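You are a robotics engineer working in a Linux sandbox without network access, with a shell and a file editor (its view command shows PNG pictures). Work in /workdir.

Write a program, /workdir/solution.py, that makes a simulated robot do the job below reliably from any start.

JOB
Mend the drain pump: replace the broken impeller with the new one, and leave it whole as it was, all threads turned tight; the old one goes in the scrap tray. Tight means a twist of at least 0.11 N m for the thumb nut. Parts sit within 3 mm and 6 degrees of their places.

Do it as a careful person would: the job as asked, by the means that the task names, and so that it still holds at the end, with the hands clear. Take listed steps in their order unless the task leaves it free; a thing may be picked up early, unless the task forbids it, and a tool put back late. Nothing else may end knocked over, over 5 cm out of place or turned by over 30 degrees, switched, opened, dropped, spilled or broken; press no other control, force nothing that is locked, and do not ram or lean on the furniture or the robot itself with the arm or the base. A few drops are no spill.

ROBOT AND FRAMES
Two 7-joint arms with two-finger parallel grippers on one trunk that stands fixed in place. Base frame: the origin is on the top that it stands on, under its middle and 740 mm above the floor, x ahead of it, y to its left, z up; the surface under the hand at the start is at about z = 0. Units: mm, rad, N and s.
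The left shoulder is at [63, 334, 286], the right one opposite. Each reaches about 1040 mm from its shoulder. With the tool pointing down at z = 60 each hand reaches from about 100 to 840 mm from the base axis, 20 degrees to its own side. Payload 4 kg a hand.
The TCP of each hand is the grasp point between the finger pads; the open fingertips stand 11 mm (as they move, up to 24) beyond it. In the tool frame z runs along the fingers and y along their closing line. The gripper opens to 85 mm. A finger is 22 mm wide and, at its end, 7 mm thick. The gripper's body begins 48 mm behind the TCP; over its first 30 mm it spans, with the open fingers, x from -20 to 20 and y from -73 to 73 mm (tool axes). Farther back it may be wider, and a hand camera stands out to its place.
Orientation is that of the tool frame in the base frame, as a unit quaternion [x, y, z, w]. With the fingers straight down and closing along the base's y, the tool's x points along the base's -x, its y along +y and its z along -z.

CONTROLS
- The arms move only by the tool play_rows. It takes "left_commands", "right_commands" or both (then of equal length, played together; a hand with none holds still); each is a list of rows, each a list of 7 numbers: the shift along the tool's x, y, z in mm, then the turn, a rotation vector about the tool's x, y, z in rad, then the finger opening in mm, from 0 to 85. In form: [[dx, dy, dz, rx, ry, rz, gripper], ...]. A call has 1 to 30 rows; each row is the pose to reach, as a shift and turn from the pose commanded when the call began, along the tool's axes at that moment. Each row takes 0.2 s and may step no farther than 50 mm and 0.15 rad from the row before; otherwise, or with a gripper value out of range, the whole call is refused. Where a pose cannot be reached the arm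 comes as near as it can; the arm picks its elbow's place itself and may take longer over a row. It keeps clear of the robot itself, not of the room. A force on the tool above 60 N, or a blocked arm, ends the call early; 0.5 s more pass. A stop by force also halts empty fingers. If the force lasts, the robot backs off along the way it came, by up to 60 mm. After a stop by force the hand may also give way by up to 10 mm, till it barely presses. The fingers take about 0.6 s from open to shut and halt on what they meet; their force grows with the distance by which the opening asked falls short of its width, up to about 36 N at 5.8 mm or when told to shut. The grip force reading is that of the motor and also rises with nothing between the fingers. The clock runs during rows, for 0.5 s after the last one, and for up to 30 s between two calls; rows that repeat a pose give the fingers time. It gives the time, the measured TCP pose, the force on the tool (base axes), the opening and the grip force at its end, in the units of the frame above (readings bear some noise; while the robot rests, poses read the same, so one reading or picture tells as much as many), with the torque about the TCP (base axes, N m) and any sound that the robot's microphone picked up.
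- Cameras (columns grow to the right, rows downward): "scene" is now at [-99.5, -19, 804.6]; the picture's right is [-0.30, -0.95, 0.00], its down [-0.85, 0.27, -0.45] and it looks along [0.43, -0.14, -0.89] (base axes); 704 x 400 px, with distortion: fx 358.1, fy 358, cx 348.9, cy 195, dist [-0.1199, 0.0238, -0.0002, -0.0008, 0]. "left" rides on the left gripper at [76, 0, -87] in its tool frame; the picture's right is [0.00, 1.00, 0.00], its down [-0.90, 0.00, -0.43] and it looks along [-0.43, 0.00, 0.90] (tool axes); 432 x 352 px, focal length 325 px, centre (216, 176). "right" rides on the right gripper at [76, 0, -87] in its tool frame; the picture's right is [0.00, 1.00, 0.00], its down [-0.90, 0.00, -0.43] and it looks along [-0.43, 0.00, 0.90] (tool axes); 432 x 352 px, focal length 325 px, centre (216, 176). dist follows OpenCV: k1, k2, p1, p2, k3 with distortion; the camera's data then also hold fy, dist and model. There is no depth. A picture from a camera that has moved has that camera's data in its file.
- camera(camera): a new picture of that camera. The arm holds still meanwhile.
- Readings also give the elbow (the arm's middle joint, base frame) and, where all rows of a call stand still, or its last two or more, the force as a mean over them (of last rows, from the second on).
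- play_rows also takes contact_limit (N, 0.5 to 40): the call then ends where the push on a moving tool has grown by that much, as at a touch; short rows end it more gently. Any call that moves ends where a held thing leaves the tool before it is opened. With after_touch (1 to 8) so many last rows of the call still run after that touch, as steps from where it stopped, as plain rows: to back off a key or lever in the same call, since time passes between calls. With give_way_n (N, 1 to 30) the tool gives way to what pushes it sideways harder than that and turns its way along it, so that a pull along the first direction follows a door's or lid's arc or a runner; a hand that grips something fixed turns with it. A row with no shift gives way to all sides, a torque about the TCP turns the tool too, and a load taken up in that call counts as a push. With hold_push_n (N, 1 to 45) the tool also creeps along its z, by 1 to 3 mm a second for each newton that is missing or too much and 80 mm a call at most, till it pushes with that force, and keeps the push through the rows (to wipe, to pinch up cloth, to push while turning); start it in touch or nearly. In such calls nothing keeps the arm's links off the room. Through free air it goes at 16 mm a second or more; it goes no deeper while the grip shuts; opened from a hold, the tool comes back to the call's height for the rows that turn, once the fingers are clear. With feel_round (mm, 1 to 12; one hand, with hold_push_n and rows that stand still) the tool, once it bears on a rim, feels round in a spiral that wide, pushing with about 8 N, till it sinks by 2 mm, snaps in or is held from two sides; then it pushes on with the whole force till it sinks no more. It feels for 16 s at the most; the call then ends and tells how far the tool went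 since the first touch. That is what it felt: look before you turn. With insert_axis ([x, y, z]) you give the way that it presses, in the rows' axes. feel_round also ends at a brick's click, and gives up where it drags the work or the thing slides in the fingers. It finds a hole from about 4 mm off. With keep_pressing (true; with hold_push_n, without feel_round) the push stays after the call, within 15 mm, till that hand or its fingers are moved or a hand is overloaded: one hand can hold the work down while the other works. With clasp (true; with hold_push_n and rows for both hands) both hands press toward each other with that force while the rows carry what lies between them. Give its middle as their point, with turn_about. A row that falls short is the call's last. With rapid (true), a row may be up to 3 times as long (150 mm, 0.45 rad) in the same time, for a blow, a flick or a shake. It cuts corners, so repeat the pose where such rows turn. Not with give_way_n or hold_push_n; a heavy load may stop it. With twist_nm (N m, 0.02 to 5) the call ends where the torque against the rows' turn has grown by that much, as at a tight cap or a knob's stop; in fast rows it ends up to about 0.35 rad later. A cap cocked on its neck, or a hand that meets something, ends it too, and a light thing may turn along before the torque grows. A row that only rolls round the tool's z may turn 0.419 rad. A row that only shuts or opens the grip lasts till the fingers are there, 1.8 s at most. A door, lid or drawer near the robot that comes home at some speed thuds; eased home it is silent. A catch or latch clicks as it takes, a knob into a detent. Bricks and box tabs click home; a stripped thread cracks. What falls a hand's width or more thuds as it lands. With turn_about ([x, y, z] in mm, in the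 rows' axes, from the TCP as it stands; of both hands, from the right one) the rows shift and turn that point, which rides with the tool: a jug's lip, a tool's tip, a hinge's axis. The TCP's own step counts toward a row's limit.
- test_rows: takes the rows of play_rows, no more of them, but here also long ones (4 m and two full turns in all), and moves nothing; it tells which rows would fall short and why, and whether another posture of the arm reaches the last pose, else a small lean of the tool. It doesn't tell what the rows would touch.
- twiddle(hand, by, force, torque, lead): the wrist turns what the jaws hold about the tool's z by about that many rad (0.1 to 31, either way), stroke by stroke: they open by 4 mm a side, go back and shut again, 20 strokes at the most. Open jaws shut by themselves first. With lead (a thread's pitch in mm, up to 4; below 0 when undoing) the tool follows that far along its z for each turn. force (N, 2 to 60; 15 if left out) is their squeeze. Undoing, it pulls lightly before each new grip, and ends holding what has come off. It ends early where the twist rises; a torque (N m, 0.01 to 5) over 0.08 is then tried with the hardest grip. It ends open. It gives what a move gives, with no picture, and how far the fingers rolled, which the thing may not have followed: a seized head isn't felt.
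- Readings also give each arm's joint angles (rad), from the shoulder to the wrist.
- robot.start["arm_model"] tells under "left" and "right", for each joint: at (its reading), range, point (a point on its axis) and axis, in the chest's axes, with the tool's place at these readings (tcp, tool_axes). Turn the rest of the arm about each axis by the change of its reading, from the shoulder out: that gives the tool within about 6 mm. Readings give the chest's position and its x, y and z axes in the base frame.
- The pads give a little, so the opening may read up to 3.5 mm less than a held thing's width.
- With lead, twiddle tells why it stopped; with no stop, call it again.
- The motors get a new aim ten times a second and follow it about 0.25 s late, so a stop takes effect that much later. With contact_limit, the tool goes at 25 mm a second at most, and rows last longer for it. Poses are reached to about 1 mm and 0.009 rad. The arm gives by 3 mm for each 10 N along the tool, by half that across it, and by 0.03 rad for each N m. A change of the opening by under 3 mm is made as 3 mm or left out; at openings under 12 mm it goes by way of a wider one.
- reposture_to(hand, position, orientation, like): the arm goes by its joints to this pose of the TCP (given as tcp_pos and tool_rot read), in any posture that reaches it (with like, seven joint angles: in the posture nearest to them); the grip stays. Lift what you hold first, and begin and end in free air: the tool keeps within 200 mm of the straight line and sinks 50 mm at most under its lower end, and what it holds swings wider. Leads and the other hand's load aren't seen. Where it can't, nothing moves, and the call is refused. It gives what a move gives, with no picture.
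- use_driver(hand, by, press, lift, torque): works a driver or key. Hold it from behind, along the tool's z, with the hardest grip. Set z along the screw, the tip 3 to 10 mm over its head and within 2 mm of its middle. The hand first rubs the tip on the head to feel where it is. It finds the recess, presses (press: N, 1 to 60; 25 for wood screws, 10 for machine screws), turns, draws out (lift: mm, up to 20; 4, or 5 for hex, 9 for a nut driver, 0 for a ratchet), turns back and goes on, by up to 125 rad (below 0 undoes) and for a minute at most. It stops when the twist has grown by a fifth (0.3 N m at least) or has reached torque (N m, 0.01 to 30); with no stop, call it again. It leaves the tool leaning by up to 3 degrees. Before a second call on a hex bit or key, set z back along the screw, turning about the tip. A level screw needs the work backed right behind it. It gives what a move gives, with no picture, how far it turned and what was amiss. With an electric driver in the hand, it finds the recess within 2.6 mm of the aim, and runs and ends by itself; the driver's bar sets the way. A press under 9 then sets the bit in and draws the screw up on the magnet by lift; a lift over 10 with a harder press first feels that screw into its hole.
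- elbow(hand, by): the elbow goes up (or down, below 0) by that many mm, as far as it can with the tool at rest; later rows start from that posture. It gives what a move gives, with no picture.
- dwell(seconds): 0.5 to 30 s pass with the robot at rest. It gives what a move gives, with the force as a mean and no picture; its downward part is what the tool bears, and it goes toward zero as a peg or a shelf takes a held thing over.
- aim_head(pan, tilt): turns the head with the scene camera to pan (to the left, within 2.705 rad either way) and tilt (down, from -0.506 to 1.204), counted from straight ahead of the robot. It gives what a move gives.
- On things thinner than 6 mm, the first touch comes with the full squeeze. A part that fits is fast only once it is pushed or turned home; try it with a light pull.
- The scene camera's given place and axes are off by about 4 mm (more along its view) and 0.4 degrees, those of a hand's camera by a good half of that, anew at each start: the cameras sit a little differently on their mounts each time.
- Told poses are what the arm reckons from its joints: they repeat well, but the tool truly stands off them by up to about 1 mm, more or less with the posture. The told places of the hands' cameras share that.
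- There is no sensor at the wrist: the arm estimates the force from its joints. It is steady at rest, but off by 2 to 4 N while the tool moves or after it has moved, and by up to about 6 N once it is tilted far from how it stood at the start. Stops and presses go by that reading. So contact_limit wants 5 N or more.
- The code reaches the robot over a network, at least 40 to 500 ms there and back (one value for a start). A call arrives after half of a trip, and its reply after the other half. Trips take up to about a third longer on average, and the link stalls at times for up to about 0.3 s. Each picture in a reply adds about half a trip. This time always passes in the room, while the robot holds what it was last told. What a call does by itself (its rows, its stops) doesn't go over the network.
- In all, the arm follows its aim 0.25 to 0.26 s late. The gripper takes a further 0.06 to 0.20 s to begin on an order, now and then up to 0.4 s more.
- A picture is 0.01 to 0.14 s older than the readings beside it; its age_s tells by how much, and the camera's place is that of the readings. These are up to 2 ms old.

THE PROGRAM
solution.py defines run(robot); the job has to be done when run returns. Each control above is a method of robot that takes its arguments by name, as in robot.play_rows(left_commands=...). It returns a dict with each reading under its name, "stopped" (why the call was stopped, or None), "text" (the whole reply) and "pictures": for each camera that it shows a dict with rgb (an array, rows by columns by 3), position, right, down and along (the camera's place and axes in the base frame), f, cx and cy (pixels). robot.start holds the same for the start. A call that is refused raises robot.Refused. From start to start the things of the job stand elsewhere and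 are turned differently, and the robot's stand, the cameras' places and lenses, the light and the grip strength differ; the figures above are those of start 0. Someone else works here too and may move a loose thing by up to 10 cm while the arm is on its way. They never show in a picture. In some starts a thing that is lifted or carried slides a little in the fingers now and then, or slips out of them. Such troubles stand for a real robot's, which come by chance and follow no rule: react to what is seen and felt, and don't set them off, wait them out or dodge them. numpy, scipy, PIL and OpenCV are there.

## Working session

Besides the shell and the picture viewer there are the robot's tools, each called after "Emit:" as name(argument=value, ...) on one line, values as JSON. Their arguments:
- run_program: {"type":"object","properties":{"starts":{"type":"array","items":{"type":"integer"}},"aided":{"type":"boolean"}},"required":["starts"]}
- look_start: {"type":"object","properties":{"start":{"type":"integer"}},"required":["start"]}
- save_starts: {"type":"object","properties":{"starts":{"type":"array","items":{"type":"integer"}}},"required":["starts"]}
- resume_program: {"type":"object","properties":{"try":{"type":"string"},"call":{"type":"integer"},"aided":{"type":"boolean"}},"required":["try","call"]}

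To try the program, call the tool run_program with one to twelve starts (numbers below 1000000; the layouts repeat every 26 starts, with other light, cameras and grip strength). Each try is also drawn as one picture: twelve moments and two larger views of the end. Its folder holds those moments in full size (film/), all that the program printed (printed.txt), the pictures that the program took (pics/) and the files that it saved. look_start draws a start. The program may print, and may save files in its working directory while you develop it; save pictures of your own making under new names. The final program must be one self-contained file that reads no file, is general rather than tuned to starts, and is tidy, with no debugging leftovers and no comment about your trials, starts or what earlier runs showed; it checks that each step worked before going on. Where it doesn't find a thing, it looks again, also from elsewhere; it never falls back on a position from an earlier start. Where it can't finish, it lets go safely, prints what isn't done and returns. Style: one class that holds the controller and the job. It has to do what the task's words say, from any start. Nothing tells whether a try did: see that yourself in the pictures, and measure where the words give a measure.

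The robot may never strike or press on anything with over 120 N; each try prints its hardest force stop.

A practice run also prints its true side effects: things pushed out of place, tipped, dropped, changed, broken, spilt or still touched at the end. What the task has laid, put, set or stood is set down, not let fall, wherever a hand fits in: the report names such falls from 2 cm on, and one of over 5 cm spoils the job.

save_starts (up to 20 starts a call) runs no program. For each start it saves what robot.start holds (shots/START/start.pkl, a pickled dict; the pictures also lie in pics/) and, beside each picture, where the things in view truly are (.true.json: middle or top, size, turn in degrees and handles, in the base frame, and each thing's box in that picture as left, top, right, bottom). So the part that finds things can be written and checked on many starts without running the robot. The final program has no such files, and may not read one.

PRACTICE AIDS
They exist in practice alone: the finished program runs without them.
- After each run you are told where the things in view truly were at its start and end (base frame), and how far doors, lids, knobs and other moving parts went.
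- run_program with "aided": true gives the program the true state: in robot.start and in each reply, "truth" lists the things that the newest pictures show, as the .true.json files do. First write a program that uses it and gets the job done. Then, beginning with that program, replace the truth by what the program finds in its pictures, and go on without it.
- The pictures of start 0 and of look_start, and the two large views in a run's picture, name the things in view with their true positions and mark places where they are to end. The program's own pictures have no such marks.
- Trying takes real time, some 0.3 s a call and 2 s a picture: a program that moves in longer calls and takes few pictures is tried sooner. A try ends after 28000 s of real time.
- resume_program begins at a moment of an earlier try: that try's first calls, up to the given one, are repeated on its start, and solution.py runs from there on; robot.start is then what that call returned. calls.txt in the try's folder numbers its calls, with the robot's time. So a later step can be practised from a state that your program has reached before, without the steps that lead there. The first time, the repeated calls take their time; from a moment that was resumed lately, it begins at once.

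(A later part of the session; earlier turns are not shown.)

```bash
cd /workdir/dev; wc -l src/*.py; cat t19.py; cat src/e_find.py
```

```text
  169 src/a_head.py
  354 src/b_vision.py
  118 src/c_arm.py
  166 src/d_plan.py
   91 src/e_find.py
  147 src/f_handle.py
  176 src/g_pump.py
   77 src/h_job.py
 1298 total
from rv import *
import re
def cases(run,maxn=140):
    pump=None; n=0; w=85; out=[]
    for l in open(f'/workdir/runs/{run}/log.txt'):
        m=re.search(r'#(\d+) camera',l)
        if m: n=int(m[1])
        if n>maxn: break
        m=re.search(r' w(\S+) q3',l)
        if m: w=float(m[1])
        m=re.search(r'rec pump True \((\S+) (\S+) \S+ y(\S+)',l)
        if m: pump=upright((float(m[1]),float(m[2]),0),np.radians(float(m[3])))
        m=re.search(r'rec thumb nut 1 True \((\S+) (\S+) (\S+) \S+ \S+\) (?:true \((\S+) (\S+) (\S+) \S+ \S+\))? ?(.*)',l)
        if m and float(m[3])>5 and m[4]: out.append((n,w,pump,np.array(m.groups()[:3],float),np.array(m.groups()[3:6],float)))
    return out
for run,mx in (('031_start4',140),('031_start11',300),('031_start15',300),('031_start0',300)):
    for n,w,pump,p,t in cases(run,mx):
        j,v=load(run,n,w); j.pump.pose=pump; nut=j.nuts[0]; nut.place='table'; nut.pose=None
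        r=j.recognise(v,nut); print(run,n,'was',p,'true',t,'now',r and pp(nut.pose),flush=True)
    # ------------------------------------------------------------------ looking for things

    def survey(self):
        views, (ahead, _) = [], self.reading['head pan, tilt']
        for pan in -1.6, -0.55, 0.55, 1.6:
            self.robot.aim_head(pan=pan, tilt=1.2)
            views.append(self.look('scene'))
        self.reading = self.robot.aim_head(pan=ahead, tilt=1.2)
        return views

    def places_to_look(self, part):
        """Where a thing may be: at its last place, where the head sees its colour, or where the head sees nothing."""
        near = self.pump.pose if part.pose is None else part.pose
        if part.pose is not None:
            yield near
        views = self.survey()
        yield from self.hints(views, part)
        green = np.any([self.from_above(view, 'green', 0) for view in views], 0)
        size = 2 * (part.shape.core // CELL) - 1
        hidden = GRID[cv2.erode(np.uint8(self.table & ~green), np.ones((size, size))) > 0]
        while len(hidden):
            at = hidden[norm(hidden - near[:3, 3], axis=1).argmin()]
            hidden = hidden[norm(hidden - at, axis=1) > 100]
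            yield upright(at)

    def find(self, part):
        """Searches the table for a thing with the hands' cameras."""
        if self.held:
            self.lay(self.held)
            if self.held:
                return
        for place in self.places_to_look(part):
            aims = (upright(place[:3, 3] * (1, 1, 0), YAWS[::2, None]) @ pitched(LEANS) @ DOWN).reshape(-1, 4, 4)
            goals = drawn_back(aims, 200)
            if self.go_over(goals, 0, OPEN, None, self.shade(goals), [self.hand, OTHER[self.hand]]) is not None:
                view = self.look()
                part.place = 'tray' if self.lies_in_tray(view, part) else 'table'
                if part.place == 'tray' or self.recognise(view, part):
                    return
        raise RuntimeError(f'the {part.name} is not to be found')

    def observe(self, thing):
        """Looks at a thing under the hand; where it is not there, searches for it and gives None."""
        view = self.look()
        if self.held:
            self.check_hold(view)
        if self.recognise(view, thing):
            return view
        self.find(thing)
        return None

    def get_ready(self):
        """Finds the pump, raises the arms, maps the table and calibrates the working hand's camera."""
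        views = [self.develop(self.robot.start['pictures']['scene'], 'scene')]
        self.map_table(views)
        if not self.recognise(views[0], self.pump):
            views += self.survey()
            self.map_table(views)
            if not any(self.recognise(view, self.pump) for view in views[1:]):
                raise RuntimeError('the pump is not to be found')
        self.main = 'left' if self.pump.pose[1, 3] < 0 else 'right'
        for hand in OTHER[self.main], self.main:
            self.stow(hand)
        views += self.survey()
        self.map_table(views)
        self.map_walls()
        self.map_leaflet(views)
        for thing in self.tray, self.new:
            thing.pose = next(iter(self.hints(views, thing)), None)
        self.use(self.main)
        self.calibrate()
        self.home = self.pump.pose

    def calibrate(self):
        """Finds how the camera really sits on the hand, from views of the pump with the wrist turned differently."""
        views, poses = [], []
        for twist, height in (180, 260), (60, 190), (300, 190), (180, 190), (120, 220), (240, 220):
            goals = upright(self.pump.pose[:3, 3] + height * UP, YAWS) @ DOWN
            costs = 30 * abs(self.polar(self.hand, goals)[:, 3] - np.radians(twist))
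            view = self.go_over(goals, 0, OPEN, costs=costs) is not None and self.observe(self.pump)
            if view and self.hand == self.main:
                views, poses = zip(*[(seen, pose) for seen, pose in zip([*views, view], [*poses, self.pump.pose])
                                     if apart(pose, self.pump.pose) < 20])
            self.use(self.main)
            if len(views) == 4:
                views[0].doubt = np.array([2, 2, 4, 0.004, 0.004, 0.004])
                self.pump.pose, self.lens[self.main] = self.fit(views, self.pump, self.pump.pose, STANDING, poses)
                self.map_table(views)
                return
        raise RuntimeError('the pump cannot be seen from enough sides')
```

```bash
cd /workdir/dev; cat src/a_head.py src/b_vision.py
```

```text
"""Mends the drain pump: takes it apart, swaps the impeller and puts it together again.

Poses are 4 x 4 matrices in the base frame (mm, rad). A part's own frame lies in the middle of its
underside, with z up; the pump's x points at the stud opposite the spout.
"""
import re
from itertools import product
from types import SimpleNamespace as Record

import cv2
import numpy as np
from numpy.linalg import inv, norm
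from scipy.spatial.transform import Rotation

_, ACROSS, UP = np.eye(3)
TURN = 2 * np.pi


def frame(at=(0, 0, 0), turn=(0, 0, 0)):
    """Poses from positions and rotation vectors, either of which may be a stack."""
    at, turn = np.broadcast_arrays(np.array(at, float), np.array(turn, float))
    pose = np.zeros(at.shape[:-1] + (4, 4))
    pose[..., :3, :3] = Rotation.from_rotvec(turn.reshape(-1, 3).copy()).as_matrix().reshape(at.shape + (3,))
    pose[..., :3, 3], pose[..., 3, 3] = at, 1
    return pose


def upright(at=(0, 0, 0), yaw=0.0):
    return frame(at, np.multiply.outer(yaw, UP))


def raised(pose, by):
    return frame(np.multiply.outer(by, UP)) @ pose


def pitched(angle):
    return frame(turn=np.multiply.outer(angle, ACROSS))


def drawn_back(tool, by):
    return tool @ frame(-by * UP)


def carry(pose, points):
    return points @ np.swapaxes(pose[..., :3, :3], -1, -2) + pose[..., None, :3, 3]


def rotvec(pose):
    return Rotation.from_matrix(pose[..., :3, :3].reshape(-1, 3, 3)).as_rotvec().reshape(pose.shape[:-2] + (3,))


def yaw_of(pose):
    return np.arctan2(-pose[..., 0, 1], pose[..., 1, 1])


def tilt_of(pose):
    return np.arccos(np.clip(abs(pose[..., 2, 2]), 0, 1))


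def apart(one, other):
    """The level distance between poses."""
    return norm(one[..., :2, 3] - other[..., :2, 3], axis=-1)


def circle(radius, z, at=(0, 0)):
    angles = np.linspace(0, TURN, 8 * int(2 + radius / 6), endpoint=False)
    return np.c_[at[0] + radius * np.cos(angles), at[1] + radius * np.sin(angles), np.full(len(angles), z)]


def drum(radius, low, high, at=(0, 0)):
    return np.r_[circle(radius, low, at), circle(radius, high, at)]


def bar(near, far, width, low, high, yaw=0.0):
    corners = [(x, y, z) for z in (low, high) for x in (near, far) for y in (-width / 2, width / 2)]
    return carry(upright(yaw=yaw), np.array(corners, float))


def block(low, high, radius=0.0, half=(0, 0), at=(0, 0)):
    """An upright obstacle: a rectangle widened by a radius, between two heights."""
    return frame((*at, (low + high) / 2)), np.array([*half, (high - low) / 2]), radius


def placed(pose, *blocks):
    return [(pose @ centre, half, radius) for centre, half, radius in blocks]


# The robot.
SHOULDER = {'left': np.array([60, 330, 285.7]), 'right': np.array([60, -330, 285.7])}
SIDE = {'left': 1, 'right': -1}
OTHER = {'left': 'right', 'right': 'left'}
UPPER_ARM, FOREARM, WRIST = 420.8, 314.3, 309.5
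DOWN = np.diag([-1.0, 1.0, -1.0, 1.0])
CAMERA = frame((76, 0, -87), (0, -np.radians(25.5), 0)) @ upright(yaw=TURN / 4)
FINGERTIP = (20, 28, 40, 50, 54, 70, 85), (24.1, 23.9, 22.8, 21.1, 20.3, 16.5, 11)
TRUNK = [block(0, 150, 58), block(0, 850, 0, (95, 45), (-135, 0))]
TRUNK += [block(0, 350, 55, at=shoulder[:2]) for shoulder in SHOULDER.values()]
REACH = 246, 728
TWIST = np.radians([45, 315])
READY, RAISED = (0.04, 0, 1.46, 0, 1.64, 0), (-0.2, 0, 1.0, 0, 1.2, 0)
YAWS = np.radians(np.arange(0, 360, 15))
ROLLS = np.radians([-100, -50, 0, 50, 100])
LEANS = np.radians([0, 8, -8, 15, -15, 22, -22, 29, -29])
OPEN, SHUT = 85, 0
STAND_OFF, HOVER = 55, 138
TIGHT = 0.17
PATIENCE = 900

# The things: convex solids and rings to find them by, blocks to keep clear of, and how to hold them.
ARMS = np.radians([0, 115, -115])
STUDS = 50 * np.c_[np.cos(ARMS), np.sin(ARMS)]
PLATE_TOP, MOTOR_TOP, SHAFT_TOP, STUD_TOP = 10, 62, 79, 109
THREAD_START, PITCH = 102, 1.0
PLATE = bar(-59.5, 59.5, 148.6, PLATE_TOP, PLATE_TOP + 0.3)
LUGS = [placed(upright(yaw=yaw), block(0, 7, 9.5, (12, 0), (38, 0)))[0] for yaw in ARMS]
VANES = [bar(7, 20.1, 1.9, 3, 13, (k + 0.5) * TURN / 6) for k in range(6)]
TRAY_RIM = np.concatenate([circle(9, 26, (x, y)) for x in (-31, 31) for y in (-41, 41)])
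PUMP = Record(
    solids=[PLATE, drum(60.6, 54.4, MOTOR_TOP), drum(2.6, MOTOR_TOP, SHAFT_TOP)]
    + [drum(2.8, MOTOR_TOP, 89, at) for at in STUDS]
    + [np.r_[drum(3, 96, 107, at), circle(2, STUD_TOP, at)] for at in STUDS],
    rings=[circle(22.7, 62.9), circle(26.7, 62.9), circle(2.35, SHAFT_TOP)] + [circle(2, STUD_TOP, at) for at in STUDS],
    blocks=[block(0, PLATE_TOP, 2, (60, 75)), block(0, MOTOR_TOP, 61), block(0, 96, 27), block(0, 127, 17),
            block(0, 87, 10, (13, 0), (-38, 0))] + [block(0, 113, 11, at=at) for at in STUDS]
    + [placed(upright(yaw=yaw), block(0, 96, 8, (12, 0), (38, 0)))[0] for yaw in ARMS],
    core=58, face=62, radius=75, period=TURN)
CHAMBER = Record(
    solids=[drum(26.8, 0, 28), drum(9.9, -60, -25, (0, 14))[:, [2, 0, 1]]]
    + [drum(9.3, 0, 6.4, at) for at in STUDS] + [bar(22, 48, 14.5, 0, 6.4, yaw) for yaw in ARMS],
    rings=[circle(26.8, 28), circle(11.8, 28)] + [circle(3.3, 6.4, at) for at in STUDS],
    blocks=[block(0, 28, 27), block(0, 25, 11, (13, 0), (-38, 0)), *LUGS],
    core=26, face=22, radius=61, period=TURN,
    entry=STUD_TOP, width=54, opening=68, tips=19, grips=np.radians([20, -20, 45, -45, 135, -135, 160, -160]))
COVER = Record(
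    solids=[drum(27, 0, 6), np.r_[drum(14.2, 6, 36), circle(15.8, 32.3)]]
    + [drum(9.3, 0, 6, at) for at in STUDS] + [bar(22, 48, 14.9, 0, 6, yaw) for yaw in ARMS],
    rings=[circle(14.1, 36), circle(11.3, 36)] + [circle(3.25, 6, at) for at in STUDS],
    blocks=[block(0, 7, 27), block(0, 36, 16), *LUGS],
    core=26, face=10, radius=60, period=TURN,
    entry=STUD_TOP, width=30, opening=46, tips=16.5, grips=YAWS[abs(np.sin(2 * YAWS)) > 0.8])
IMPELLER = Record(
    solids=[drum(20.2, 0, 3), drum(6.9, 3, 21)] + VANES,
    rings=[circle(6.9, 21), circle(3.1, 21)] + [vane[4:] for vane in VANES],
    blocks=[block(0, 21, 22)],
    core=19, face=7, radius=21, period=TURN / 6,
    entry=SHAFT_TOP, width=40, opening=54, tips=0.7, grips=np.radians(np.arange(0, 360, 60)))
NUT = Record(
    solids=[drum(10.3, 5, 16)], rings=[circle(3.2, 16)], blocks=[block(0, 16, 12)],
    core=10, face=13, radius=11, period=0,
    entry=STUD_TOP, width=21, opening=31, tips=4.2, grips=YAWS)
TRAY = Record(
    solids=[np.r_[TRAY_RIM, TRAY_RIM * (0.95, 0.95, 0)]], rings=[TRAY_RIM],
    blocks=[block(0, 27, 2, (0, 48), (x, 0)) for x in (-38, 38)]
    + [block(0, 27, 2, (38, 0), (0, y)) for y in (-48, 48)],
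    core=42, face=13, radius=64, period=TURN / 2, floor=4)
LEAFLET = Record(slope=np.radians(30), length=305, width=420, foot=193)

# How far a fit may move a pose: along x, y, z, and about them.
STANDING = np.array([4, 4, 0.01, 1e-4, 1e-4, 0.1])
HELD = np.array([4, 4, 0.05, 1e-3, 1e-3, 0.1])
FREE = np.array([4, 4, 4, 0.1, 0.1, 0.1])
GOOD_FIT = 0.36

# The top-down map of the table.
CELL = 3
GRID = np.stack(np.meshgrid(np.arange(-600, 1000, CELL), np.arange(-1000, 1000, CELL), [0], indexing='ij'),
                -1)[:, :, 0].astype(float)


class PumpRepair:
    """The controller of the two arms and the job that they do."""

    def __init__(self, robot):
        def thing(name, shape, colour, seat=None, place='pump'):
            return Record(name=name, shape=shape, colour=colour, seat=seat, place=place, rise=0, pose=None,
                          hold=None, taker=None)

        self.robot = robot
        self.reading = robot.start
        self.hand = self.main = self.held = self.home = None
        self.grip, self.trail = OPEN, []
        self.bias = {hand: np.zeros(3) for hand in SIDE}
        self.lens = {}
        self.pump = thing('pump', PUMP, 'dark', place='table')
        self.tray = thing('scrap tray', TRAY, 'red', place='table')
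        self.old = thing('broken impeller', IMPELLER, 'brown', upright((0, 0, 64)))
        self.new = thing('new impeller', IMPELLER, 'pale', upright((0, 0, 64)), 'table')
        self.chamber = thing('pump chamber', CHAMBER, 'grey', upright((0, 0, 62)))
        self.cover = thing('inlet cover', COVER, 'pale', upright((0, 0, 90)))
        self.nuts = [thing(f'thumb nut {k + 1}', NUT, 'blue', upright((*at, 96))) for k, at in enumerate(STUDS)]
        self.things = [self.pump, self.tray, self.old, self.new, self.chamber, self.cover, *self.nuts]
        self.fixtures = list(TRUNK)
        self.bare = np.zeros(GRID.shape[:2], bool)
        self.table = np.ones(GRID.shape[:2], bool)

    # ------------------------------------------------------------------ pictures

    def look(self, camera=None):
        camera = camera or self.hand
        view = self.develop(self.robot.camera(camera=camera)['pictures'][camera], camera)
        if camera in SIDE:
            self.bias[camera] = view.tool[:3, 3] - self.reading[camera + '_tcp_pos']
        return view

    def develop(self, picture, camera):
        """Turns a picture into a pinhole view with its edge directions and colour classes."""
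        rgb = picture['rgb'].astype(np.float32)
        centre = np.array([picture['cx'], picture['cy']]) - 0.5
        if 'dist' in picture:
            matrix = np.array([[picture['f'], 0, centre[0]], [0, picture['fy'], centre[1]], [0, 0, 1]])
            pinhole = np.array([[picture['f'], 0, centre[0]], [0, picture['f'], centre[1]], [0, 0, 1]])
            rgb = cv2.undistort(rgb, matrix, np.array(picture['dist'], float), None, pinhole)
        told = np.eye(4)
        told[:3] = np.c_[picture['right'], picture['down'], picture['along'], picture['position']]
        image = cv2.GaussianBlur(rgb, (0, 0), 0.7)
        slope = (cv2.Sobel(image, -1, 1, 0) + 1j * cv2.Sobel(image, -1, 0, 1)) / 8
        edges = (slope ** 2).sum(2) / ((abs(slope) ** 2).sum(2) + 16)
        edges = cv2.GaussianBlur(edges.real, (0, 0), 0.9) + 1j * cv2.GaussianBlur(edges.imag, (0, 0), 0.9)
        red, light, blue = np.log(image + 6).transpose(2, 0, 1)
        red, blue = red - light, blue - light
        green = (red + blue < -0.14) & (red < 0.12) & (blue < -0.08)
        light = light - np.median(light[green] if green.any() else light)
        plain = ~green & (red < 0.2) & (blue - red < 0.15)
        colours = dict(green=green, blue=blue - red > 0.2, red=(red > 0.45) & (blue > -0.45),
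                       brown=(red > 0.2) & (red < 0.45) & (blue < -0.28), pale=plain & (light > -0.4),
                       grey=plain & (light > -1.1), dark=plain & (light < -0.35))
        view = Record(image=image, edges=edges, colours=colours, focal=picture['f'], centre=centre, fingers=[],
                      camera=told @ self.lens.get(camera, np.eye(4)),
                      doubt=np.array([0, 0, 0 if camera in self.lens else 4, 0, 0, 0]))
        if camera in SIDE:
            view.tool = told @ inv(CAMERA)
            view.fingers = [carry(view.tool, solid) for solid in self.fingers(self.reading[camera + '_gripper_width'])]
        return view

    @staticmethod
    def fingers(width):
        """Convex solids that cover the fingers and their links, in the tool frame."""
        tip, inner = np.interp(width, *FINGERTIP), width / 2
        pad = (inner - 1, tip + 1), (inner + 8, tip + 1), (inner - 1, tip - 45), (inner + 24, tip - 45)
        link = (inner + 3, tip - 40), (inner + 24, tip - 40), (inner + 3, -62), (75, -62), (62, tip - 55)
        return [np.array([(x, side * y, z) for x in (-half, half) for y, z in section])
                for side in (1, -1) for half, section in ((12, pad), (20, link))]

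    @staticmethod
    def project(view, points, camera=None):
        camera = view.camera if camera is None else camera
        local = (points - camera[:3, 3]) @ camera[:3, :3]
        return view.focal * local[..., :2] / np.maximum(local[..., 2:], 5) + view.centre

    @staticmethod
    def sample(image, pixels, outside=0):
        column, row = np.moveaxis(np.round(pixels).astype(int), -1, 0)
        inside = (column > 1) & (row > 1) & (column < image.shape[1] - 2) & (row < image.shape[0] - 2)
        return np.where(inside, image[row * inside, column * inside], outside)

    # ------------------------------------------------------------------ fitting outlines

    def pose_of(self, part):
        if part.place == 'pump':
            return None if self.pump.pose is None else self.pump.pose @ raised(part.seat, part.rise)
        return self.tool() @ part.hold if part.place == 'hand' else part.pose

    def body(self, part, what):
        """A thing's solids or rings in its own frame; the pump's include those of the parts on it."""
        own = list(getattr(part.shape, what))
        if part is self.pump:
            own += [carry(raised(other.seat, other.rise), piece) for other in self.things if other.place == 'pump'
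                    for piece in getattr(other.shape, what)]
        return own

    def heights(self, view, part, pose):
        """For each pixel, the top of the highest known solid in it."""
        solids = [carry(pose, solid) for solid in self.body(part, 'solids')]
        for other in self.things:
            counted = other is part or (other.place == 'pump' and part is self.pump)
            if not counted and other is not self.tray and self.pose_of(other) is not None:
                solids += [carry(self.pose_of(other), solid) for solid in other.shape.solids]
        layers = sorted(((solid[:, 2].max(), solid) for solid in solids), key=lambda layer: layer[0])
        heights = np.full(view.image.shape[:2], -50, np.float32)
        for top, solid in layers + [(999, finger) for finger in view.fingers]:
            hull = cv2.convexHull(np.round(16 * self.project(view, solid).clip(-4000, 4000)).astype(np.int32))
            cv2.fillConvexPoly(heights, hull, float(top), shift=4)
        return heights

    def outline(self, view, part, pose, only_round=False):
        """Points on the thing's visible edges, in its own frame, with the edges' normals in the picture."""
        heights = self.heights(view, part, pose)
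        points, normals = [np.zeros((0, 3))], [np.zeros((0, 2))]
        for what, step_down in (('solids', 0.3), ('rings', -0.3)):
            for piece in self.body(part, what):
                radii = norm(piece[:, :2], axis=1)
                if only_round and (len(piece) <= 8 or np.ptp(radii) > 2):
                    continue
                corners = carry(pose, piece)
                top, pixels = corners[:, 2].max(), self.project(view, corners)
                first = cv2.convexHull(pixels.astype(np.float32), returnPoints=False)[:, 0]
                second = np.roll(first, -1)
                sides = pixels[second] - pixels[first]
                lengths = norm(sides, axis=1) + 1e-9
                ends = np.cumsum(lengths)
                along = np.linspace(0, ends[-1], int(np.clip(ends[-1] / 2.5, 10, 400)), endpoint=False)
                side = np.searchsorted(ends, along, 'right')
                back = ((ends[side] - along) / lengths[side])[:, None]
                spots = pixels[second[side]] - back * sides[side]
                outward = sides[side][:, ::-1] * (1, -1) / lengths[side, None]
                seen = ((self.sample(heights, spots - 2.5 * outward, 999) < top + 0.3)
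                        & (self.sample(heights, spots + 2.5 * outward, 999) < top - step_down))
                points.append((back * piece[first[side]] + (1 - back) * piece[second[side]])[seen])
                normals.append(outward[seen])
        return np.concatenate(points), np.concatenate(normals)

    def slide(self, view, part, pose, reach, only_round=False):
        """The level shift of the pose that lays the outline best along the picture's edges, and its score."""
        points, normals = self.outline(view, part, pose, only_round)
        step = 2 * norm(pose[:3, 3] + part.shape.face * UP - view.camera[:3, 3]) / view.focal
        steps = step * np.arange(-np.ceil(reach / step), np.ceil(reach / step) + 1)
        shifts = np.stack(np.meshgrid(steps, steps, [0]), -1).reshape(-1, 3)
        edges = self.sample(view.edges, self.project(view, carry(pose, points) + shifts[:, None]))
        scores = (edges @ (normals @ (1, -1j)) ** 2).real / (len(points) + 15)
        return frame(shifts[scores.argmax()]) @ pose, scores.max()

    def edge_marks(self, view, part, pose, reach):
        """The outline's points, and where along its normals the picture's edges really lie."""
        points, normals = self.outline(view, part, pose)
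        if not len(points):
            return points, normals, np.zeros(0), np.zeros(0)
        pixels = self.project(view, carry(pose, points))
        steps = np.arange(-reach - 1, reach + 1.01, 0.5)
        probes = (pixels[:, None] + steps[:, None] * normals[:, None]).astype(np.float32)
        profile = cv2.remap(view.image, probes, None, cv2.INTER_LINEAR, borderMode=cv2.BORDER_REPLICATE)
        slope = norm(profile[:, 2:] - profile[:, :-2], axis=2)
        before, here, after = slope[:, :-2], slope[:, 1:-1], slope[:, 2:]
        merit = here * (here >= before) * (here >= after) * np.exp(-(steps[2:-2] / reach) ** 2)
        best = np.arange(len(points)), merit.argmax(1)
        bend = np.minimum(before[best] - 2 * here[best] + after[best], -1e-3)
        offsets = steps[2:-2][best[1]] + np.clip(0.25 * (before[best] - after[best]) / bend, -0.5, 0.5)
        return points, normals, (pixels * normals).sum(1) + offsets, np.minimum(here[best] / 20, 1) * merit.any(1)

    def fit(self, views, part, guess, spread, starts=None):
        """Refines a pose on the edges of one or more views; gives it and the correction of their camera."""
        scale, change = np.r_[spread, views[0].doubt], np.zeros(12)

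        def moved(change):
            shift, turn, lens_shift, lens_turn = (change * scale).reshape(4, 3)
            return frame(guess[:3, 3] + shift, turn) @ frame(-guess[:3, 3]) @ guess, frame(lens_shift, lens_turn)

        def misfit(change):
            pose, lens = moved(change)
            return np.concatenate([
                weights * ((self.project(view, carry(pose, points), view.camera @ lens) * normals).sum(1) - targets)
                for view, (points, normals, targets, weights) in zip(views, marks)])

        for reach in (4, 3, 2, 1.5, 1.5):
            pose, lens = moved(change)
            marks = [self.edge_marks(Record(**{**vars(view), 'camera': view.camera @ lens}), part, start, reach)
                     for view, start in zip(views, starts or [pose] * len(views))]
            errors = misfit(change)
            slopes = np.stack([misfit(change + nudge) - errors for nudge in 1e-3 * np.eye(12)], 1) / 1e-3
            step = np.zeros(12)
            for softness in (20 if starts else 2, 1, 0.5, 0.3, 0.3):
                trust = slopes.T / (1 + ((errors + slopes @ step) / (softness * reach)) ** 2)
                step = -np.linalg.solve(trust @ slopes + 4 * np.eye(12), trust @ errors + 4 * change)
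            change, starts = change + step, None
        return moved(change)

    def match(self, view, part, guess, reach=5, spin=False, spread=STANDING):
        """The pose near the guess (with spin, at any yaw) that fits the picture best, and how well it does."""
        pose = guess
        if part is not self.tray:
            pose, reach = self.slide(view, part, guess, reach, only_round=spin)[0], 1
        if spin or part is self.tray:
            count = int(spin * part.shape.period * part.shape.radius / 2.6) + 1
            yaws = (np.arange(count) - count // 2) * part.shape.period / count
            pose = max((self.slide(view, part, pose @ upright(yaw=yaw), reach) for yaw in yaws),
                       key=lambda found: found[1])[0]
        pose, lens = self.fit([view], part, pose, spread)
        return pose, self.slide(Record(**{**vars(view), 'camera': view.camera @ lens}), part, pose, 0)[1]

    # ------------------------------------------------------------------ finding things

    def from_above(self, view, colour, height):
        """A colour class of the view, laid out on the map as if it lay at that height."""
        return self.sample(view.colours[colour], self.project(view, GRID + np.multiply.outer(height, UP)))

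    def floors(self, part, points):
        """How high a thing would stand at these places: a nut may have fallen on the pump's motor or plate."""
        if part.shape is not NUT:
            return np.zeros(points.shape[:-1])
        x, y, _ = np.moveaxis(abs(carry(inv(self.pump.pose), points)), -1, 0)
        return np.select([np.hypot(x, y) < 63, (x < 65) & (y < 80)], [MOTOR_TOP, PLATE_TOP])

    def grounded(self, part, pose):
        return raised(pose, self.floors(part, pose[None, :3, 3])[0] - pose[2, 3])

    def hints(self, views, part):
        """Places with a patch of the thing's colour and size, those amid bare table first."""
        def mean(mask, inner, outer):
            steps = CELL * np.arange(-(outer // CELL), outer // CELL + 1)
            radii = np.hypot(steps, steps[:, None])
            ring = np.float32((radii >= inner) & (radii <= outer))
            return cv2.filter2D(np.float32(mask), -1, ring / ring.sum())

        shape, faces, response = part.shape, self.floors(part, GRID) + part.shape.face, 0
        for view in views:
            inside = mean(self.from_above(view, part.colour, faces), 0, shape.core)
            around = mean(self.from_above(view, 'green', faces), shape.radius + 6, shape.radius + 21)
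            response = np.maximum(response, inside * (around + 0.5 * (part.colour in ('red', 'blue'))) * self.table)
        found = []
        while response.max() > 0.2 and len(found) < 9:
            at = GRID[np.unravel_index(response.argmax(), response.shape)]
            response[norm(GRID - at, axis=2) < shape.radius + 15] = 0
            found.append(self.grounded(part, upright(at)))
        return [hint for hint in found if not self.taken(part, hint)]

    def taken(self, part, pose):
        """Whether a place is that of a fixture, of the pump or of another thing that looks the same."""
        rivals = [other for other in self.things if other is not part and other.place == 'table'
                  and (other.colour == part.colour or other is self.pump and part.shape is not NUT)]
        return self.distances(pose[:3, 3] + UP, self.fixtures) < 0 or any(
            other.pose is not None and apart(pose, other.pose) < other.shape.core + 5 for other in rivals)

    def recognise(self, view, part):
        """Finds a thing that stands free, where it was last seen or else anywhere in the view."""
        found = []
        if part.pose is not None:
            found.append(self.match(view, part, self.grounded(part, part.pose), 8, spin=part is not self.pump))
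        if not found or found[0][1] < GOOD_FIT + 0.12 or not self.coloured(view, part, found[0][0]):
            found += [self.match(view, part, hint, 6 + part.shape.core / 2, spin=True)
                      for hint in self.hints([view], part)]
        found = [(pose, score) for pose, score in found if score > GOOD_FIT and self.coloured(view, part, pose)]
        if found:
            part.pose = max(found, key=lambda candidate: candidate[1])[0]
        return bool(found)

    def coloured(self, view, part, pose):
        """Whether the thing's colour shows where its face would be, and nothing known hides it there."""
        face = self.project(view, carry(pose, circle(0.7 * part.shape.core, part.shape.face)))
        top = carry(pose, np.concatenate(self.body(part, 'solids')))[:, 2].max()
        return self.sample(view.colours[part.colour] & (self.heights(view, part, pose) < top + 1), face).mean() > 0.2

    def lies_in_tray(self, view, part):
        if part is not self.old or self.tray.pose is None:
            return False
        inside = self.distances(GRID + UP, placed(self.tray.pose, block(0, 2, 4, (30, 40)))) < 0
        return (inside & self.from_above(view, part.colour, TRAY.face)).sum() * CELL ** 2 > 300

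    def check_hold(self, view):
        """Measures how the held part lies in the fingers; it may have slid down or tipped since it was taken."""
        part = self.held
        pads = view.tool @ frame(15 * UP)
        gripped = inv(self.pose_of(part)) @ pads
        fits = [self.match(view, part, self.pose_of(part), 2, spread=HELD)]
        for drop, tip in product((0, 3, 6), (0, 0.2, -0.2, 0.4, -0.4)):
            pose, score = self.match(view, part, raised(pads @ pitched(tip) @ inv(gripped), -drop), 6, spread=FREE)
            fits.append((pose, score - 0.07 - 0.02 * apart(pose @ gripped, pads)))
        pose, score = max(fits, key=lambda found: found[1])
        if score > GOOD_FIT - 0.1:
            part.hold = inv(view.tool) @ pose

    def rise_of(self, view, part):
        """How far a part stands above its seat in the pump, or None if it is not there."""
        seat = self.pump.pose @ part.seat
        pose = max((raised(seat, rise) for rise in range(-2, 50)), key=lambda pose: self.slide(view, part, pose, 0)[1])
        pose, score = self.match(view, part, pose, 0, spread=FREE * (0.01, 0.01, 1, 1, 1, 1))
        if score > GOOD_FIT - 0.1 and self.coloured(view, part, pose):
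            return pose[2, 3] - seat[2, 3] + 10 * tilt_of(pose)
        return None

    def looks_bare(self, view, pose):
        """Whether the table looks bare where the held part is to stand; notes where it does not."""
        under = self.distances(GRID + UP, placed(self.standing(pose), *self.held.shape.blocks)) < 7
        hidden = cv2.dilate(self.heights(view, self.held, self.pose_of(self.held)), np.ones((13, 13))) > 0
        covered = under & self.sample(~view.colours['green'] & ~hidden, self.project(view, GRID), False)
        if covered.sum() * CELL ** 2 < 120:
            return True
        self.bare &= ~covered
        return False

    def map_table(self, views):
        """Marks where the table lies, and where it was seen to be bare."""
        for view in views:
            self.bare |= self.from_above(view, 'green', 0).astype(bool)
        bare = cv2.morphologyEx(self.bare.astype(np.uint8), cv2.MORPH_CLOSE, np.ones((3, 3)))
        wide = cv2.morphologyEx(bare, cv2.MORPH_OPEN, np.ones((17, 17)))
        if not wide.any():
            raise RuntimeError('the table is not to be seen')
        self.table = cv2.fillConvexPoly(np.zeros_like(wide), cv2.convexHull(cv2.findNonZero(wide)), 1) > 0
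        self.bare = (bare > 0) & self.table

    def map_walls(self):
        """Walls stand along the table's back and may stand beyond its ends; the elbows keep farther from them."""
        top = carry(inv(self.pump.pose), GRID[self.table])
        (_, right, _), (back, left, _) = top.min(0), top.max(0)
        for at in (back + 1000, 0), (0, left + 1250), (0, right - 1250):
            self.fixtures += placed(self.pump.pose, block(0, 1500, 0, (1000, 1000), at),
                                    block(560, 1500, 90, (1000, 1000), at))

    def map_leaflet(self, views):
        """Fits the leaning board: pale just inside its border and not just outside."""
        def border(margin):
            across, upward = LEAFLET.width / 2 + margin, np.linspace(0, LEAFLET.length, 12)
            flat = [(0, side * across, up) for side in (-1, 1) for up in upward[1:-1]]
            flat += [(0, y, up) for y in np.linspace(-190, 190, 14) for up in (-margin, LEAFLET.length + margin)]
            return carry(pitched(LEAFLET.slope), np.array(flat))

        def best(around, reach, step, yaws, margin):
            steps = np.arange(-reach, reach + 1, step)
            shifts = np.stack(np.meshgrid(steps, steps, [0]), -1).reshape(-1, 3)
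            poses = np.concatenate([around @ upright(shifts, yaw) for yaw in yaws])
            fits = 0
            for view in views:
                inner, outer = (self.sample(view.colours['pale'], self.project(view, carry(poses, border(side))), edge)
                                for side, edge in ((-margin, False), (margin, True)))
                fits = fits | inner & ~outer
            return poses[fits.sum(1).argmax()], fits.mean(1).max()

        pose, _ = best(self.pump.pose @ frame((240, 0, 0)), 240, 12, np.radians(np.arange(-40, 41, 4)), 10)
        pose, score = best(pose, 15, 3, np.radians(np.arange(-4, 5)), 5)
        if score > 0.3:
            half = LEAFLET.foot / 2, LEAFLET.width / 2
            self.fixtures += placed(pose @ pitched(LEAFLET.slope), block(0, LEAFLET.length + 12, 12, (0, half[1])))
            self.fixtures += placed(pose, block(0, 10, 5, half, (half[0], 0)))
```

```bash
cd /workdir/dev; cat src/c_arm.py src/d_plan.py
```

```text
    # ------------------------------------------------------------------ moving an arm

    def tool(self):
        return frame(np.add(self.reading[self.hand + '_tcp_pos'], self.bias[self.hand]),
                     Rotation.from_quat(self.reading[self.hand + '_tool_rot']).as_rotvec())

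    def width(self):
        return self.reading[self.hand + '_gripper_width']

    def send(self, rows, **options):
        """Plays rows; tells whether they were stopped. A part that leaves the fingers raises InterruptedError."""
        self.reading = self.robot.play_rows(**{self.hand + '_commands': np.array(rows, float).tolist()}, **options)
        self.grip = rows[-1][6]
        stopped = self.reading['stopped'] or ''
        if self.held and ('left the tool' in stopped or self.width() < self.held.shape.width / 2):
            raise InterruptedError
        return bool(stopped)

    def rows_to(self, poses):
        """Rows that lead from where the tool stands through the poses."""
        steps, rows, last = inv(self.tool()) @ poses, [], np.zeros(3)
        for step, turn in zip(steps, rotvec(steps)):
            windings = np.outer(1 + TURN * np.arange(-1, 2) / max(norm(turn), 1e-9), turn)
            last = windings[norm(windings - last, axis=1).argmin()]
            rows.append([*step[:3, 3], *last, self.grip])
        return rows

    def rehearse(self, rows):
        return self.robot.test_rows(**{self.hand + '_commands': np.array(rows, float).tolist()})['text']

    def rows_in_reach(self, rows):
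        short = re.search(r'fall short: row (\d+)', self.rehearse(rows))
        return int(short.group(1)) - 1 if short else len(rows)

    def move(self, *waypoints, step=35, **options):
        """Goes straight from pose to pose; tells whether it was stopped."""
        poses = [self.tool()]
        for waypoint in waypoints:
            change = inv(poses[-1]) @ waypoint
            shift, turn = change[:3, 3], rotvec(change)
            shares = np.linspace(0, 1, int(max(norm(shift) / step, norm(turn) / 0.12)) + 2)[1:, None]
            poses += list(poses[-1] @ frame(shares * shift, shares * turn))
        return self.follow(np.array(poses[1:]), **options)

    def follow(self, poses, **options):
        for chunk in np.array_split(poses, (len(poses) + 19) // 20):
            if norm((inv(self.tool()) @ chunk[0])[:3, 3]) > 49 or norm(rotvec(inv(self.tool()) @ chunk[0])) > 0.149:
                return True
            if self.send(self.rows_to(chunk), **options):
                return True
        return False

    def lower(self, goal, pushes):
        """Sinks onto a pose with growing pushes; gives the height that is left."""
        for push in pushes:
            self.move(raised(goal, -1.5 - 0.3 * push), step=4, contact_limit=push)
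            gap = self.tool()[2, 3] - goal[2, 3]
            if gap < 1.5:
                break
        return gap

    def squeeze(self, part):
        """Shuts the fingers; tells whether they hold something as wide as the part."""
        self.send([[0, 0, 0, 0, 0, 0, SHUT]])
        return abs(self.width() - part.shape.width) < 5

    def release(self, opening, back):
        """Opens the fingers and draws them straight back."""
        self.held = None
        self.send([[0, 0, -share * back, 0, 0, 0, opening] for share in (0, 0, 0.1, 0.3, 0.6, 1)])

    def raise_elbow(self):
        """Rolling the tool swings the elbow to and fro; lifts it where it has strayed too far down."""
        sunk = self.elbows(self.hand, self.tool()[None])[0, 2, 3] - self.reading[self.hand + '_elbow'][2]
        if sunk > 32:
            self.reading = self.robot.elbow(hand=self.hand, by=float(sunk - 15))

    def swing(self, hand, *postures):
        """Takes an arm by its joints through postures, each a bearing and the six further angles."""
        side = SIDE[hand]
        joints = np.array(self.reading[hand + '_joint angles'])
        for bearing, angles in postures:
            start, end = joints, np.array([-side * bearing, *angles])
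            count = int((abs(end - start) * (1, 1, 1, 1, 1, 1, 0.4)).max() / 0.5) + 1
            for joints in np.linspace(start, end, count + 1)[1:]:
                roll, pitch = side * joints[::2] * (-1, 1, 1, 1), joints[1::2]
                pose = frame(SHOULDER[hand])
                for link, length in enumerate((UPPER_ARM, FOREARM, WRIST)):
                    pose = pose @ upright(yaw=roll[link]) @ pitched(pitch[link]) @ frame(length * UP)
                pose = pose @ upright(yaw=roll[3] + np.pi)
                self.reading = self.robot.reposture_to(
                    hand=hand, position=pose[:3, 3].tolist(), like=joints.tolist(),
                    orientation=Rotation.from_matrix(pose[:3, :3]).as_quat().tolist())
                if self.reading['stopped']:
                    raise RuntimeError(f'the {hand} arm met something on its way')

    def stowage(self, hand):
        """The bearing of the pump from an arm, and how far the arm leans away from it while it waits."""
        x, y, _ = self.pump.pose[:3, 3] - SHOULDER[hand]
        return np.arctan2(y, x), 0.55 if np.hypot(x, y) < 400 else 0.2

    def stow(self, hand):
        bearing, lean = self.stowage(hand)
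        x, y, _ = self.reading[hand + '_tcp_pos'] - SHOULDER[hand]
        self.swing(hand, (np.arctan2(y, x), RAISED), (bearing, (-lean, 0, lean + 0.2, 0, 1.0, 0)))

    def use(self, hand):
        """Brings an arm out; the other one waits upright."""
        if hand != self.hand:
            if self.hand:
                aloft = np.array([self.stowage(self.hand)[0], 330, 420, np.pi, 0, 0])
                if not self.travel(self.polar_pose(self.hand, aloft)):
                    raise RuntimeError(f'the {self.hand} arm cannot make way')
                self.stow(self.hand)
            bearing = self.stowage(hand)[0]
            self.swing(hand, (bearing, RAISED), (bearing, READY))
            self.hand, self.grip, self.trail = hand, OPEN, []

    # ------------------------------------------------------------------ keeping clear

    @staticmethod
    def polar(hand, poses):
        """Tool poses as the wrist's bearing and radius, the tool's height, its twist and its lean."""
        wrist = drawn_back(poses, WRIST)[..., :3, 3] - SHOULDER[hand]
        bearing = np.arctan2(wrist[..., 1], wrist[..., 0])
        turn = upright(yaw=-bearing) @ poses @ DOWN
        lean = np.cross(UP, turn[..., :3, 2]) / np.sinc(tilt_of(turn) / np.pi)[..., None]
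        twist = yaw_of(frame(turn=-lean) @ turn) % TURN
        radius = norm(wrist[..., :2], axis=-1)
        return np.stack([bearing, radius, poses[..., 2, 3], twist, lean[..., 0], lean[..., 1]], -1)

    @staticmethod
    def polar_pose(hand, states):
        """The tool poses of polar states, with the wrist drawn into its reach."""
        bearing, radius, height, twist, *lean = np.moveaxis(states, -1, 0)
        turn = frame(turn=np.stack([*lean, 0 * twist], -1)) @ upright(yaw=twist) @ DOWN
        rise = height - WRIST * turn[..., 2, 2] - SHOULDER[hand][2]
        radius = np.clip(radius, *(np.sqrt(np.maximum(reach ** 2 - rise ** 2, 0)) for reach in REACH))
        wrist = frame(np.stack([np.minimum(radius, 885 - 0.75 * rise), 0 * radius, rise], -1))
        return upright(SHOULDER[hand], bearing) @ wrist @ drawn_back(turn, -WRIST)

    @staticmethod
    def hanging(hand, at):
        """Tool poses straight down at given places, with the wrist in the middle of its range."""
        x, y, _ = np.moveaxis(at - SHOULDER[hand], -1, 0)
        return upright(at, np.arctan2(-y, -x)) @ DOWN

    def obstacles(self, hand, ignore=None):
        other = OTHER[hand]
        bearing, lean = self.stowage(other)
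        shoulder = upright(SHOULDER[other], bearing)
        blocks = self.fixtures + placed(shoulder, block(-55, 55, 46, (0, 28)))
        blocks += placed(shoulder @ pitched(-lean), block(0, UPPER_ARM + 50, 55))
        for thing in self.things:
            skipped = thing is self.held or thing is ignore or thing.place == 'pump'
            if not skipped and thing.pose is not None:
                blocks += placed(thing.pose, *thing.shape.blocks)
        return blocks

    @staticmethod
    def distances(points, blocks):
        """How far each point is from the nearest block; below 0 inside."""
        least = np.inf
        for centre, half, radius in blocks:
            x, y, z = np.moveaxis(abs((points - centre[:3, 3]) @ centre[:3, :3]) - half, -1, 0)
            level = np.hypot(x.clip(0), y.clip(0)) - radius
            least = np.minimum(least, np.hypot(level.clip(0), z.clip(0)) + np.maximum(level, z).clip(None, 0))
        return least

    def balls(self, opening):
        """Spheres (x, y, z, radius) that stand for the hand and its load, in the tool frame."""
        tip, inner, link = np.interp(opening, *FINGERTIP), opening / 2, 39 + 16 * opening / OPEN
        half = [(x, inner + 3.5, tip - 4, 4) for x in (-7, 7)] + [(x, inner + 5, tip - 17, 6) for x in (-6, 6)]
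        half += [(0, inner + 9, tip - 34, 13), (0, link, -52, 18), (0, link, -80, 18), (74, 10, -90, 14)]
        balls = [(x, side * y, z, radius) for side in (1, -1) for x, y, z, radius in half] + [(50, 0, -100, 22)]
        balls += [(0, 0, z, 45) for z in np.linspace(-90, -WRIST, 6)]
        if self.held:
            balls += [(*at, 0) for at in carry(self.held.hold, np.concatenate(self.held.shape.solids)[::9])]
        return np.array(balls)

    def elbows(self, hand, poses):
        """For each tool pose, the frame of the forearm when the elbow stands highest."""
        bearing, radius = self.polar(hand, poses)[:, :2].T
        rise = drawn_back(poses, WRIST)[:, 2, 3] - SHOULDER[hand][2]
        span = np.hypot(radius, rise).clip(*REACH)
        bend = np.arccos((span ** 2 - UPPER_ARM ** 2 - FOREARM ** 2) / (2 * UPPER_ARM * FOREARM))
        lift = np.arctan2(radius, rise) - np.arctan2(FOREARM * np.sin(bend), UPPER_ARM + FOREARM * np.cos(bend))
        return upright(SHOULDER[hand], bearing) @ pitched(lift) @ frame(UPPER_ARM * UP) @ pitched(bend)

    def room(self, hand, poses, opening, ignore=None):
        """For each tool pose, how far the arm and its load are from the things and from the limits of its joints."""
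        elbow, wrist = self.elbows(hand, poses), drawn_back(poses, WRIST)[:, :3, 3]
        bearing, span = self.polar(hand, poses)[:, 0], norm(wrist - SHOULDER[hand], axis=1)
        bent = inv(elbow) @ poses
        way = np.where(bent[:, 0, 2] < 0, -1, 1)
        angles = (np.arctan2(bent[:, 1, 2], way * bent[:, 0, 2]), np.arccos(bent[:, 2, 2].clip(-1, 1)),
                  np.arctan2(bent[:, 2, 1], way * bent[:, 2, 0]))
        room = np.min([span - REACH[0], REACH[1] - span, bearing * 100 + 295, 295 - bearing * 100]
                      + [100 * (limit - abs(angle)) for limit, angle in zip((1.3, 1.95, 2.4), angles)], 0)
        balls = self.balls(opening)
        forearm = wrist[:, None] + np.linspace(0.15, 1, 6)[:, None] * (elbow[:, :3, 3] - wrist)[:, None]
        points = np.concatenate([carry(poses, balls[:, :3]), forearm], 1)
        distances = self.distances(points, self.obstacles(hand, ignore))
        return np.minimum(room, (distances - np.r_[balls[:, 3], [45] * 6]).min(1))

    def ways(self, goal):
        """Free ways up, across and down to a pose as rows of poses, the clearest and shortest first."""
        start, end = self.polar(self.hand, np.array([self.tool(), goal]))
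        wound = np.pi - SIDE[self.hand] * self.reading[self.hand + '_joint angles'][6]
        start[3] += TURN * np.round((wound - start[3]) / TURN)
        heights, found = np.unique(np.maximum((0, 175, 260, 335, 410), max(start[2], end[2]))), []
        leans = (1, 0) if norm([start[4:], end[4:]]) > 0.07 else (0,)
        for height, radius, lean in product(heights, (None, 190, 260, 340, 430, 530), leans):
            corners = np.array([start, start, start, end, end, end])
            corners[1:5, 2] = height
            corners[1:5, 4:] *= lean
            if radius:
                corners[2:4, 1] = radius
            states = np.concatenate([np.linspace(one, other, count) for one, other, count
                                     in zip(corners, corners[1:], (12, 10, 36, 10, 12))])
            poses = self.polar_pose(self.hand, states)
            steps = inv(poses[:-1]) @ poses[1:]
            rows = np.maximum(norm(steps[:, :3, 3], axis=1) / 38, norm(rotvec(steps), axis=1) / 0.12) + 1e-6
            room = self.room(self.hand, poses, max(self.grip, self.width()))
            if room.min() > min(0, room[0], room[-1]) - 1.5:
                marks = np.linspace(0, rows.sum(), int(rows.sum()) + 2)[1:]
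                spaced = np.stack([np.interp(marks, np.r_[0, rows.cumsum()], column) for column in states.T], 1)
                found.append((rows @ (1 + ((25 - room[1:]).clip(0) / 8) ** 2), spaced))
        return [self.polar_pose(self.hand, states) for _, states in sorted(found, key=lambda way: way[0])[:3]]

    def travel(self, goal, *beyond):
        """Goes to a pose if it, and any beyond it, can be reached; tells whether the tool is there."""
        self.raise_elbow()
        for way in self.ways(goal):
            trial = self.rows_to(np.array([*way[::-(len(way) // 29 + 1)][::-1], *beyond]))
            if self.rows_in_reach(trial) == len(trial):
                self.trail = way[:-1]
                return not self.follow(way) and norm((inv(self.tool()) @ goal)[:3, 3]) < 12
        return self.back_out() and self.travel(goal, *beyond)

    def back_out(self):
        """Retraces the last way a little if the robot's own body keeps the hand from rising; tells whether it did."""
        rising = self.rows_to(raised(self.tool(), np.linspace(0, max(220 - self.tool()[2, 3], 0), 6)))
        if not len(self.trail) or 'would meet' not in self.rehearse(rising):
            return False
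        steps, self.trail = self.trail[:-3:-1], self.trail[:-2]
        return not self.move(*steps, contact_limit=8)

    def go_over(self, goals, stand_off, opening, ignore=None, costs=0, hands=None):
        """Picks the best of many tool poses and travels to stand off from it; gives it, or None if none will do."""
        hovers = drawn_back(goals, stand_off)
        for hand in hands or [self.hand]:
            room = np.minimum(self.room(hand, goals, opening, ignore), self.room(hand, hovers, opening, ignore))
            twist, lean = self.polar(hand, goals)[:, 3], tilt_of(goals)
            merit = room.clip(None, 20) - costs - 14 * (lean > 0.07) - 20 * lean - 2 * abs(twist - np.pi)
            merit -= 12 * (self.room(hand, raised(hovers, (200 - hovers[:, 2, 3]).clip(0)), opening, ignore) < 0)
            if hand == self.hand:
                merit -= 2 * abs(twist - self.polar(hand, self.tool())[3])
            merit[room < 0] = -np.inf
            for _ in range(min(10, np.isfinite(merit).sum())):
                best = merit.argmax()
                self.use(hand)
                self.grip = SHUT if self.held else opening
                if self.travel(hovers[best], goals[best]):
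                    return goals[best]
                merit -= (apart(goals, goals[best]) < 120) * (12 + 8 * (abs(twist - twist[best]) < 0.4))
                merit[best] = -np.inf
        return None

    def shade(self, goals):
        """Costs for tool poses whose camera would have the pump in its way."""
        return 0.2 * (120 - apart(goals @ CAMERA, self.pump.pose)).clip(0)

    def free_rolls(self):
        """How far the tool can roll either way where it stands."""
        ends = []
        for limit in self.polar(self.hand, self.tool())[3] - TWIST[::-1]:
            rolls = np.linspace(0, limit, 30)
            room = self.room(self.hand, self.tool() @ upright(yaw=rolls), NUT.opening, self.pump)
            clear = np.cumprod(room > min(8, room[0] - 2)).sum()
            reached = self.rows_in_reach([[0, 0, 0, 0, 0, roll, self.grip] for roll in rolls[:clear]])
            ends.append(rolls[max(reached - 1, 0)])
        return min(ends[0] + 0.05, 0), max(ends[1] - 0.05, 0)
```

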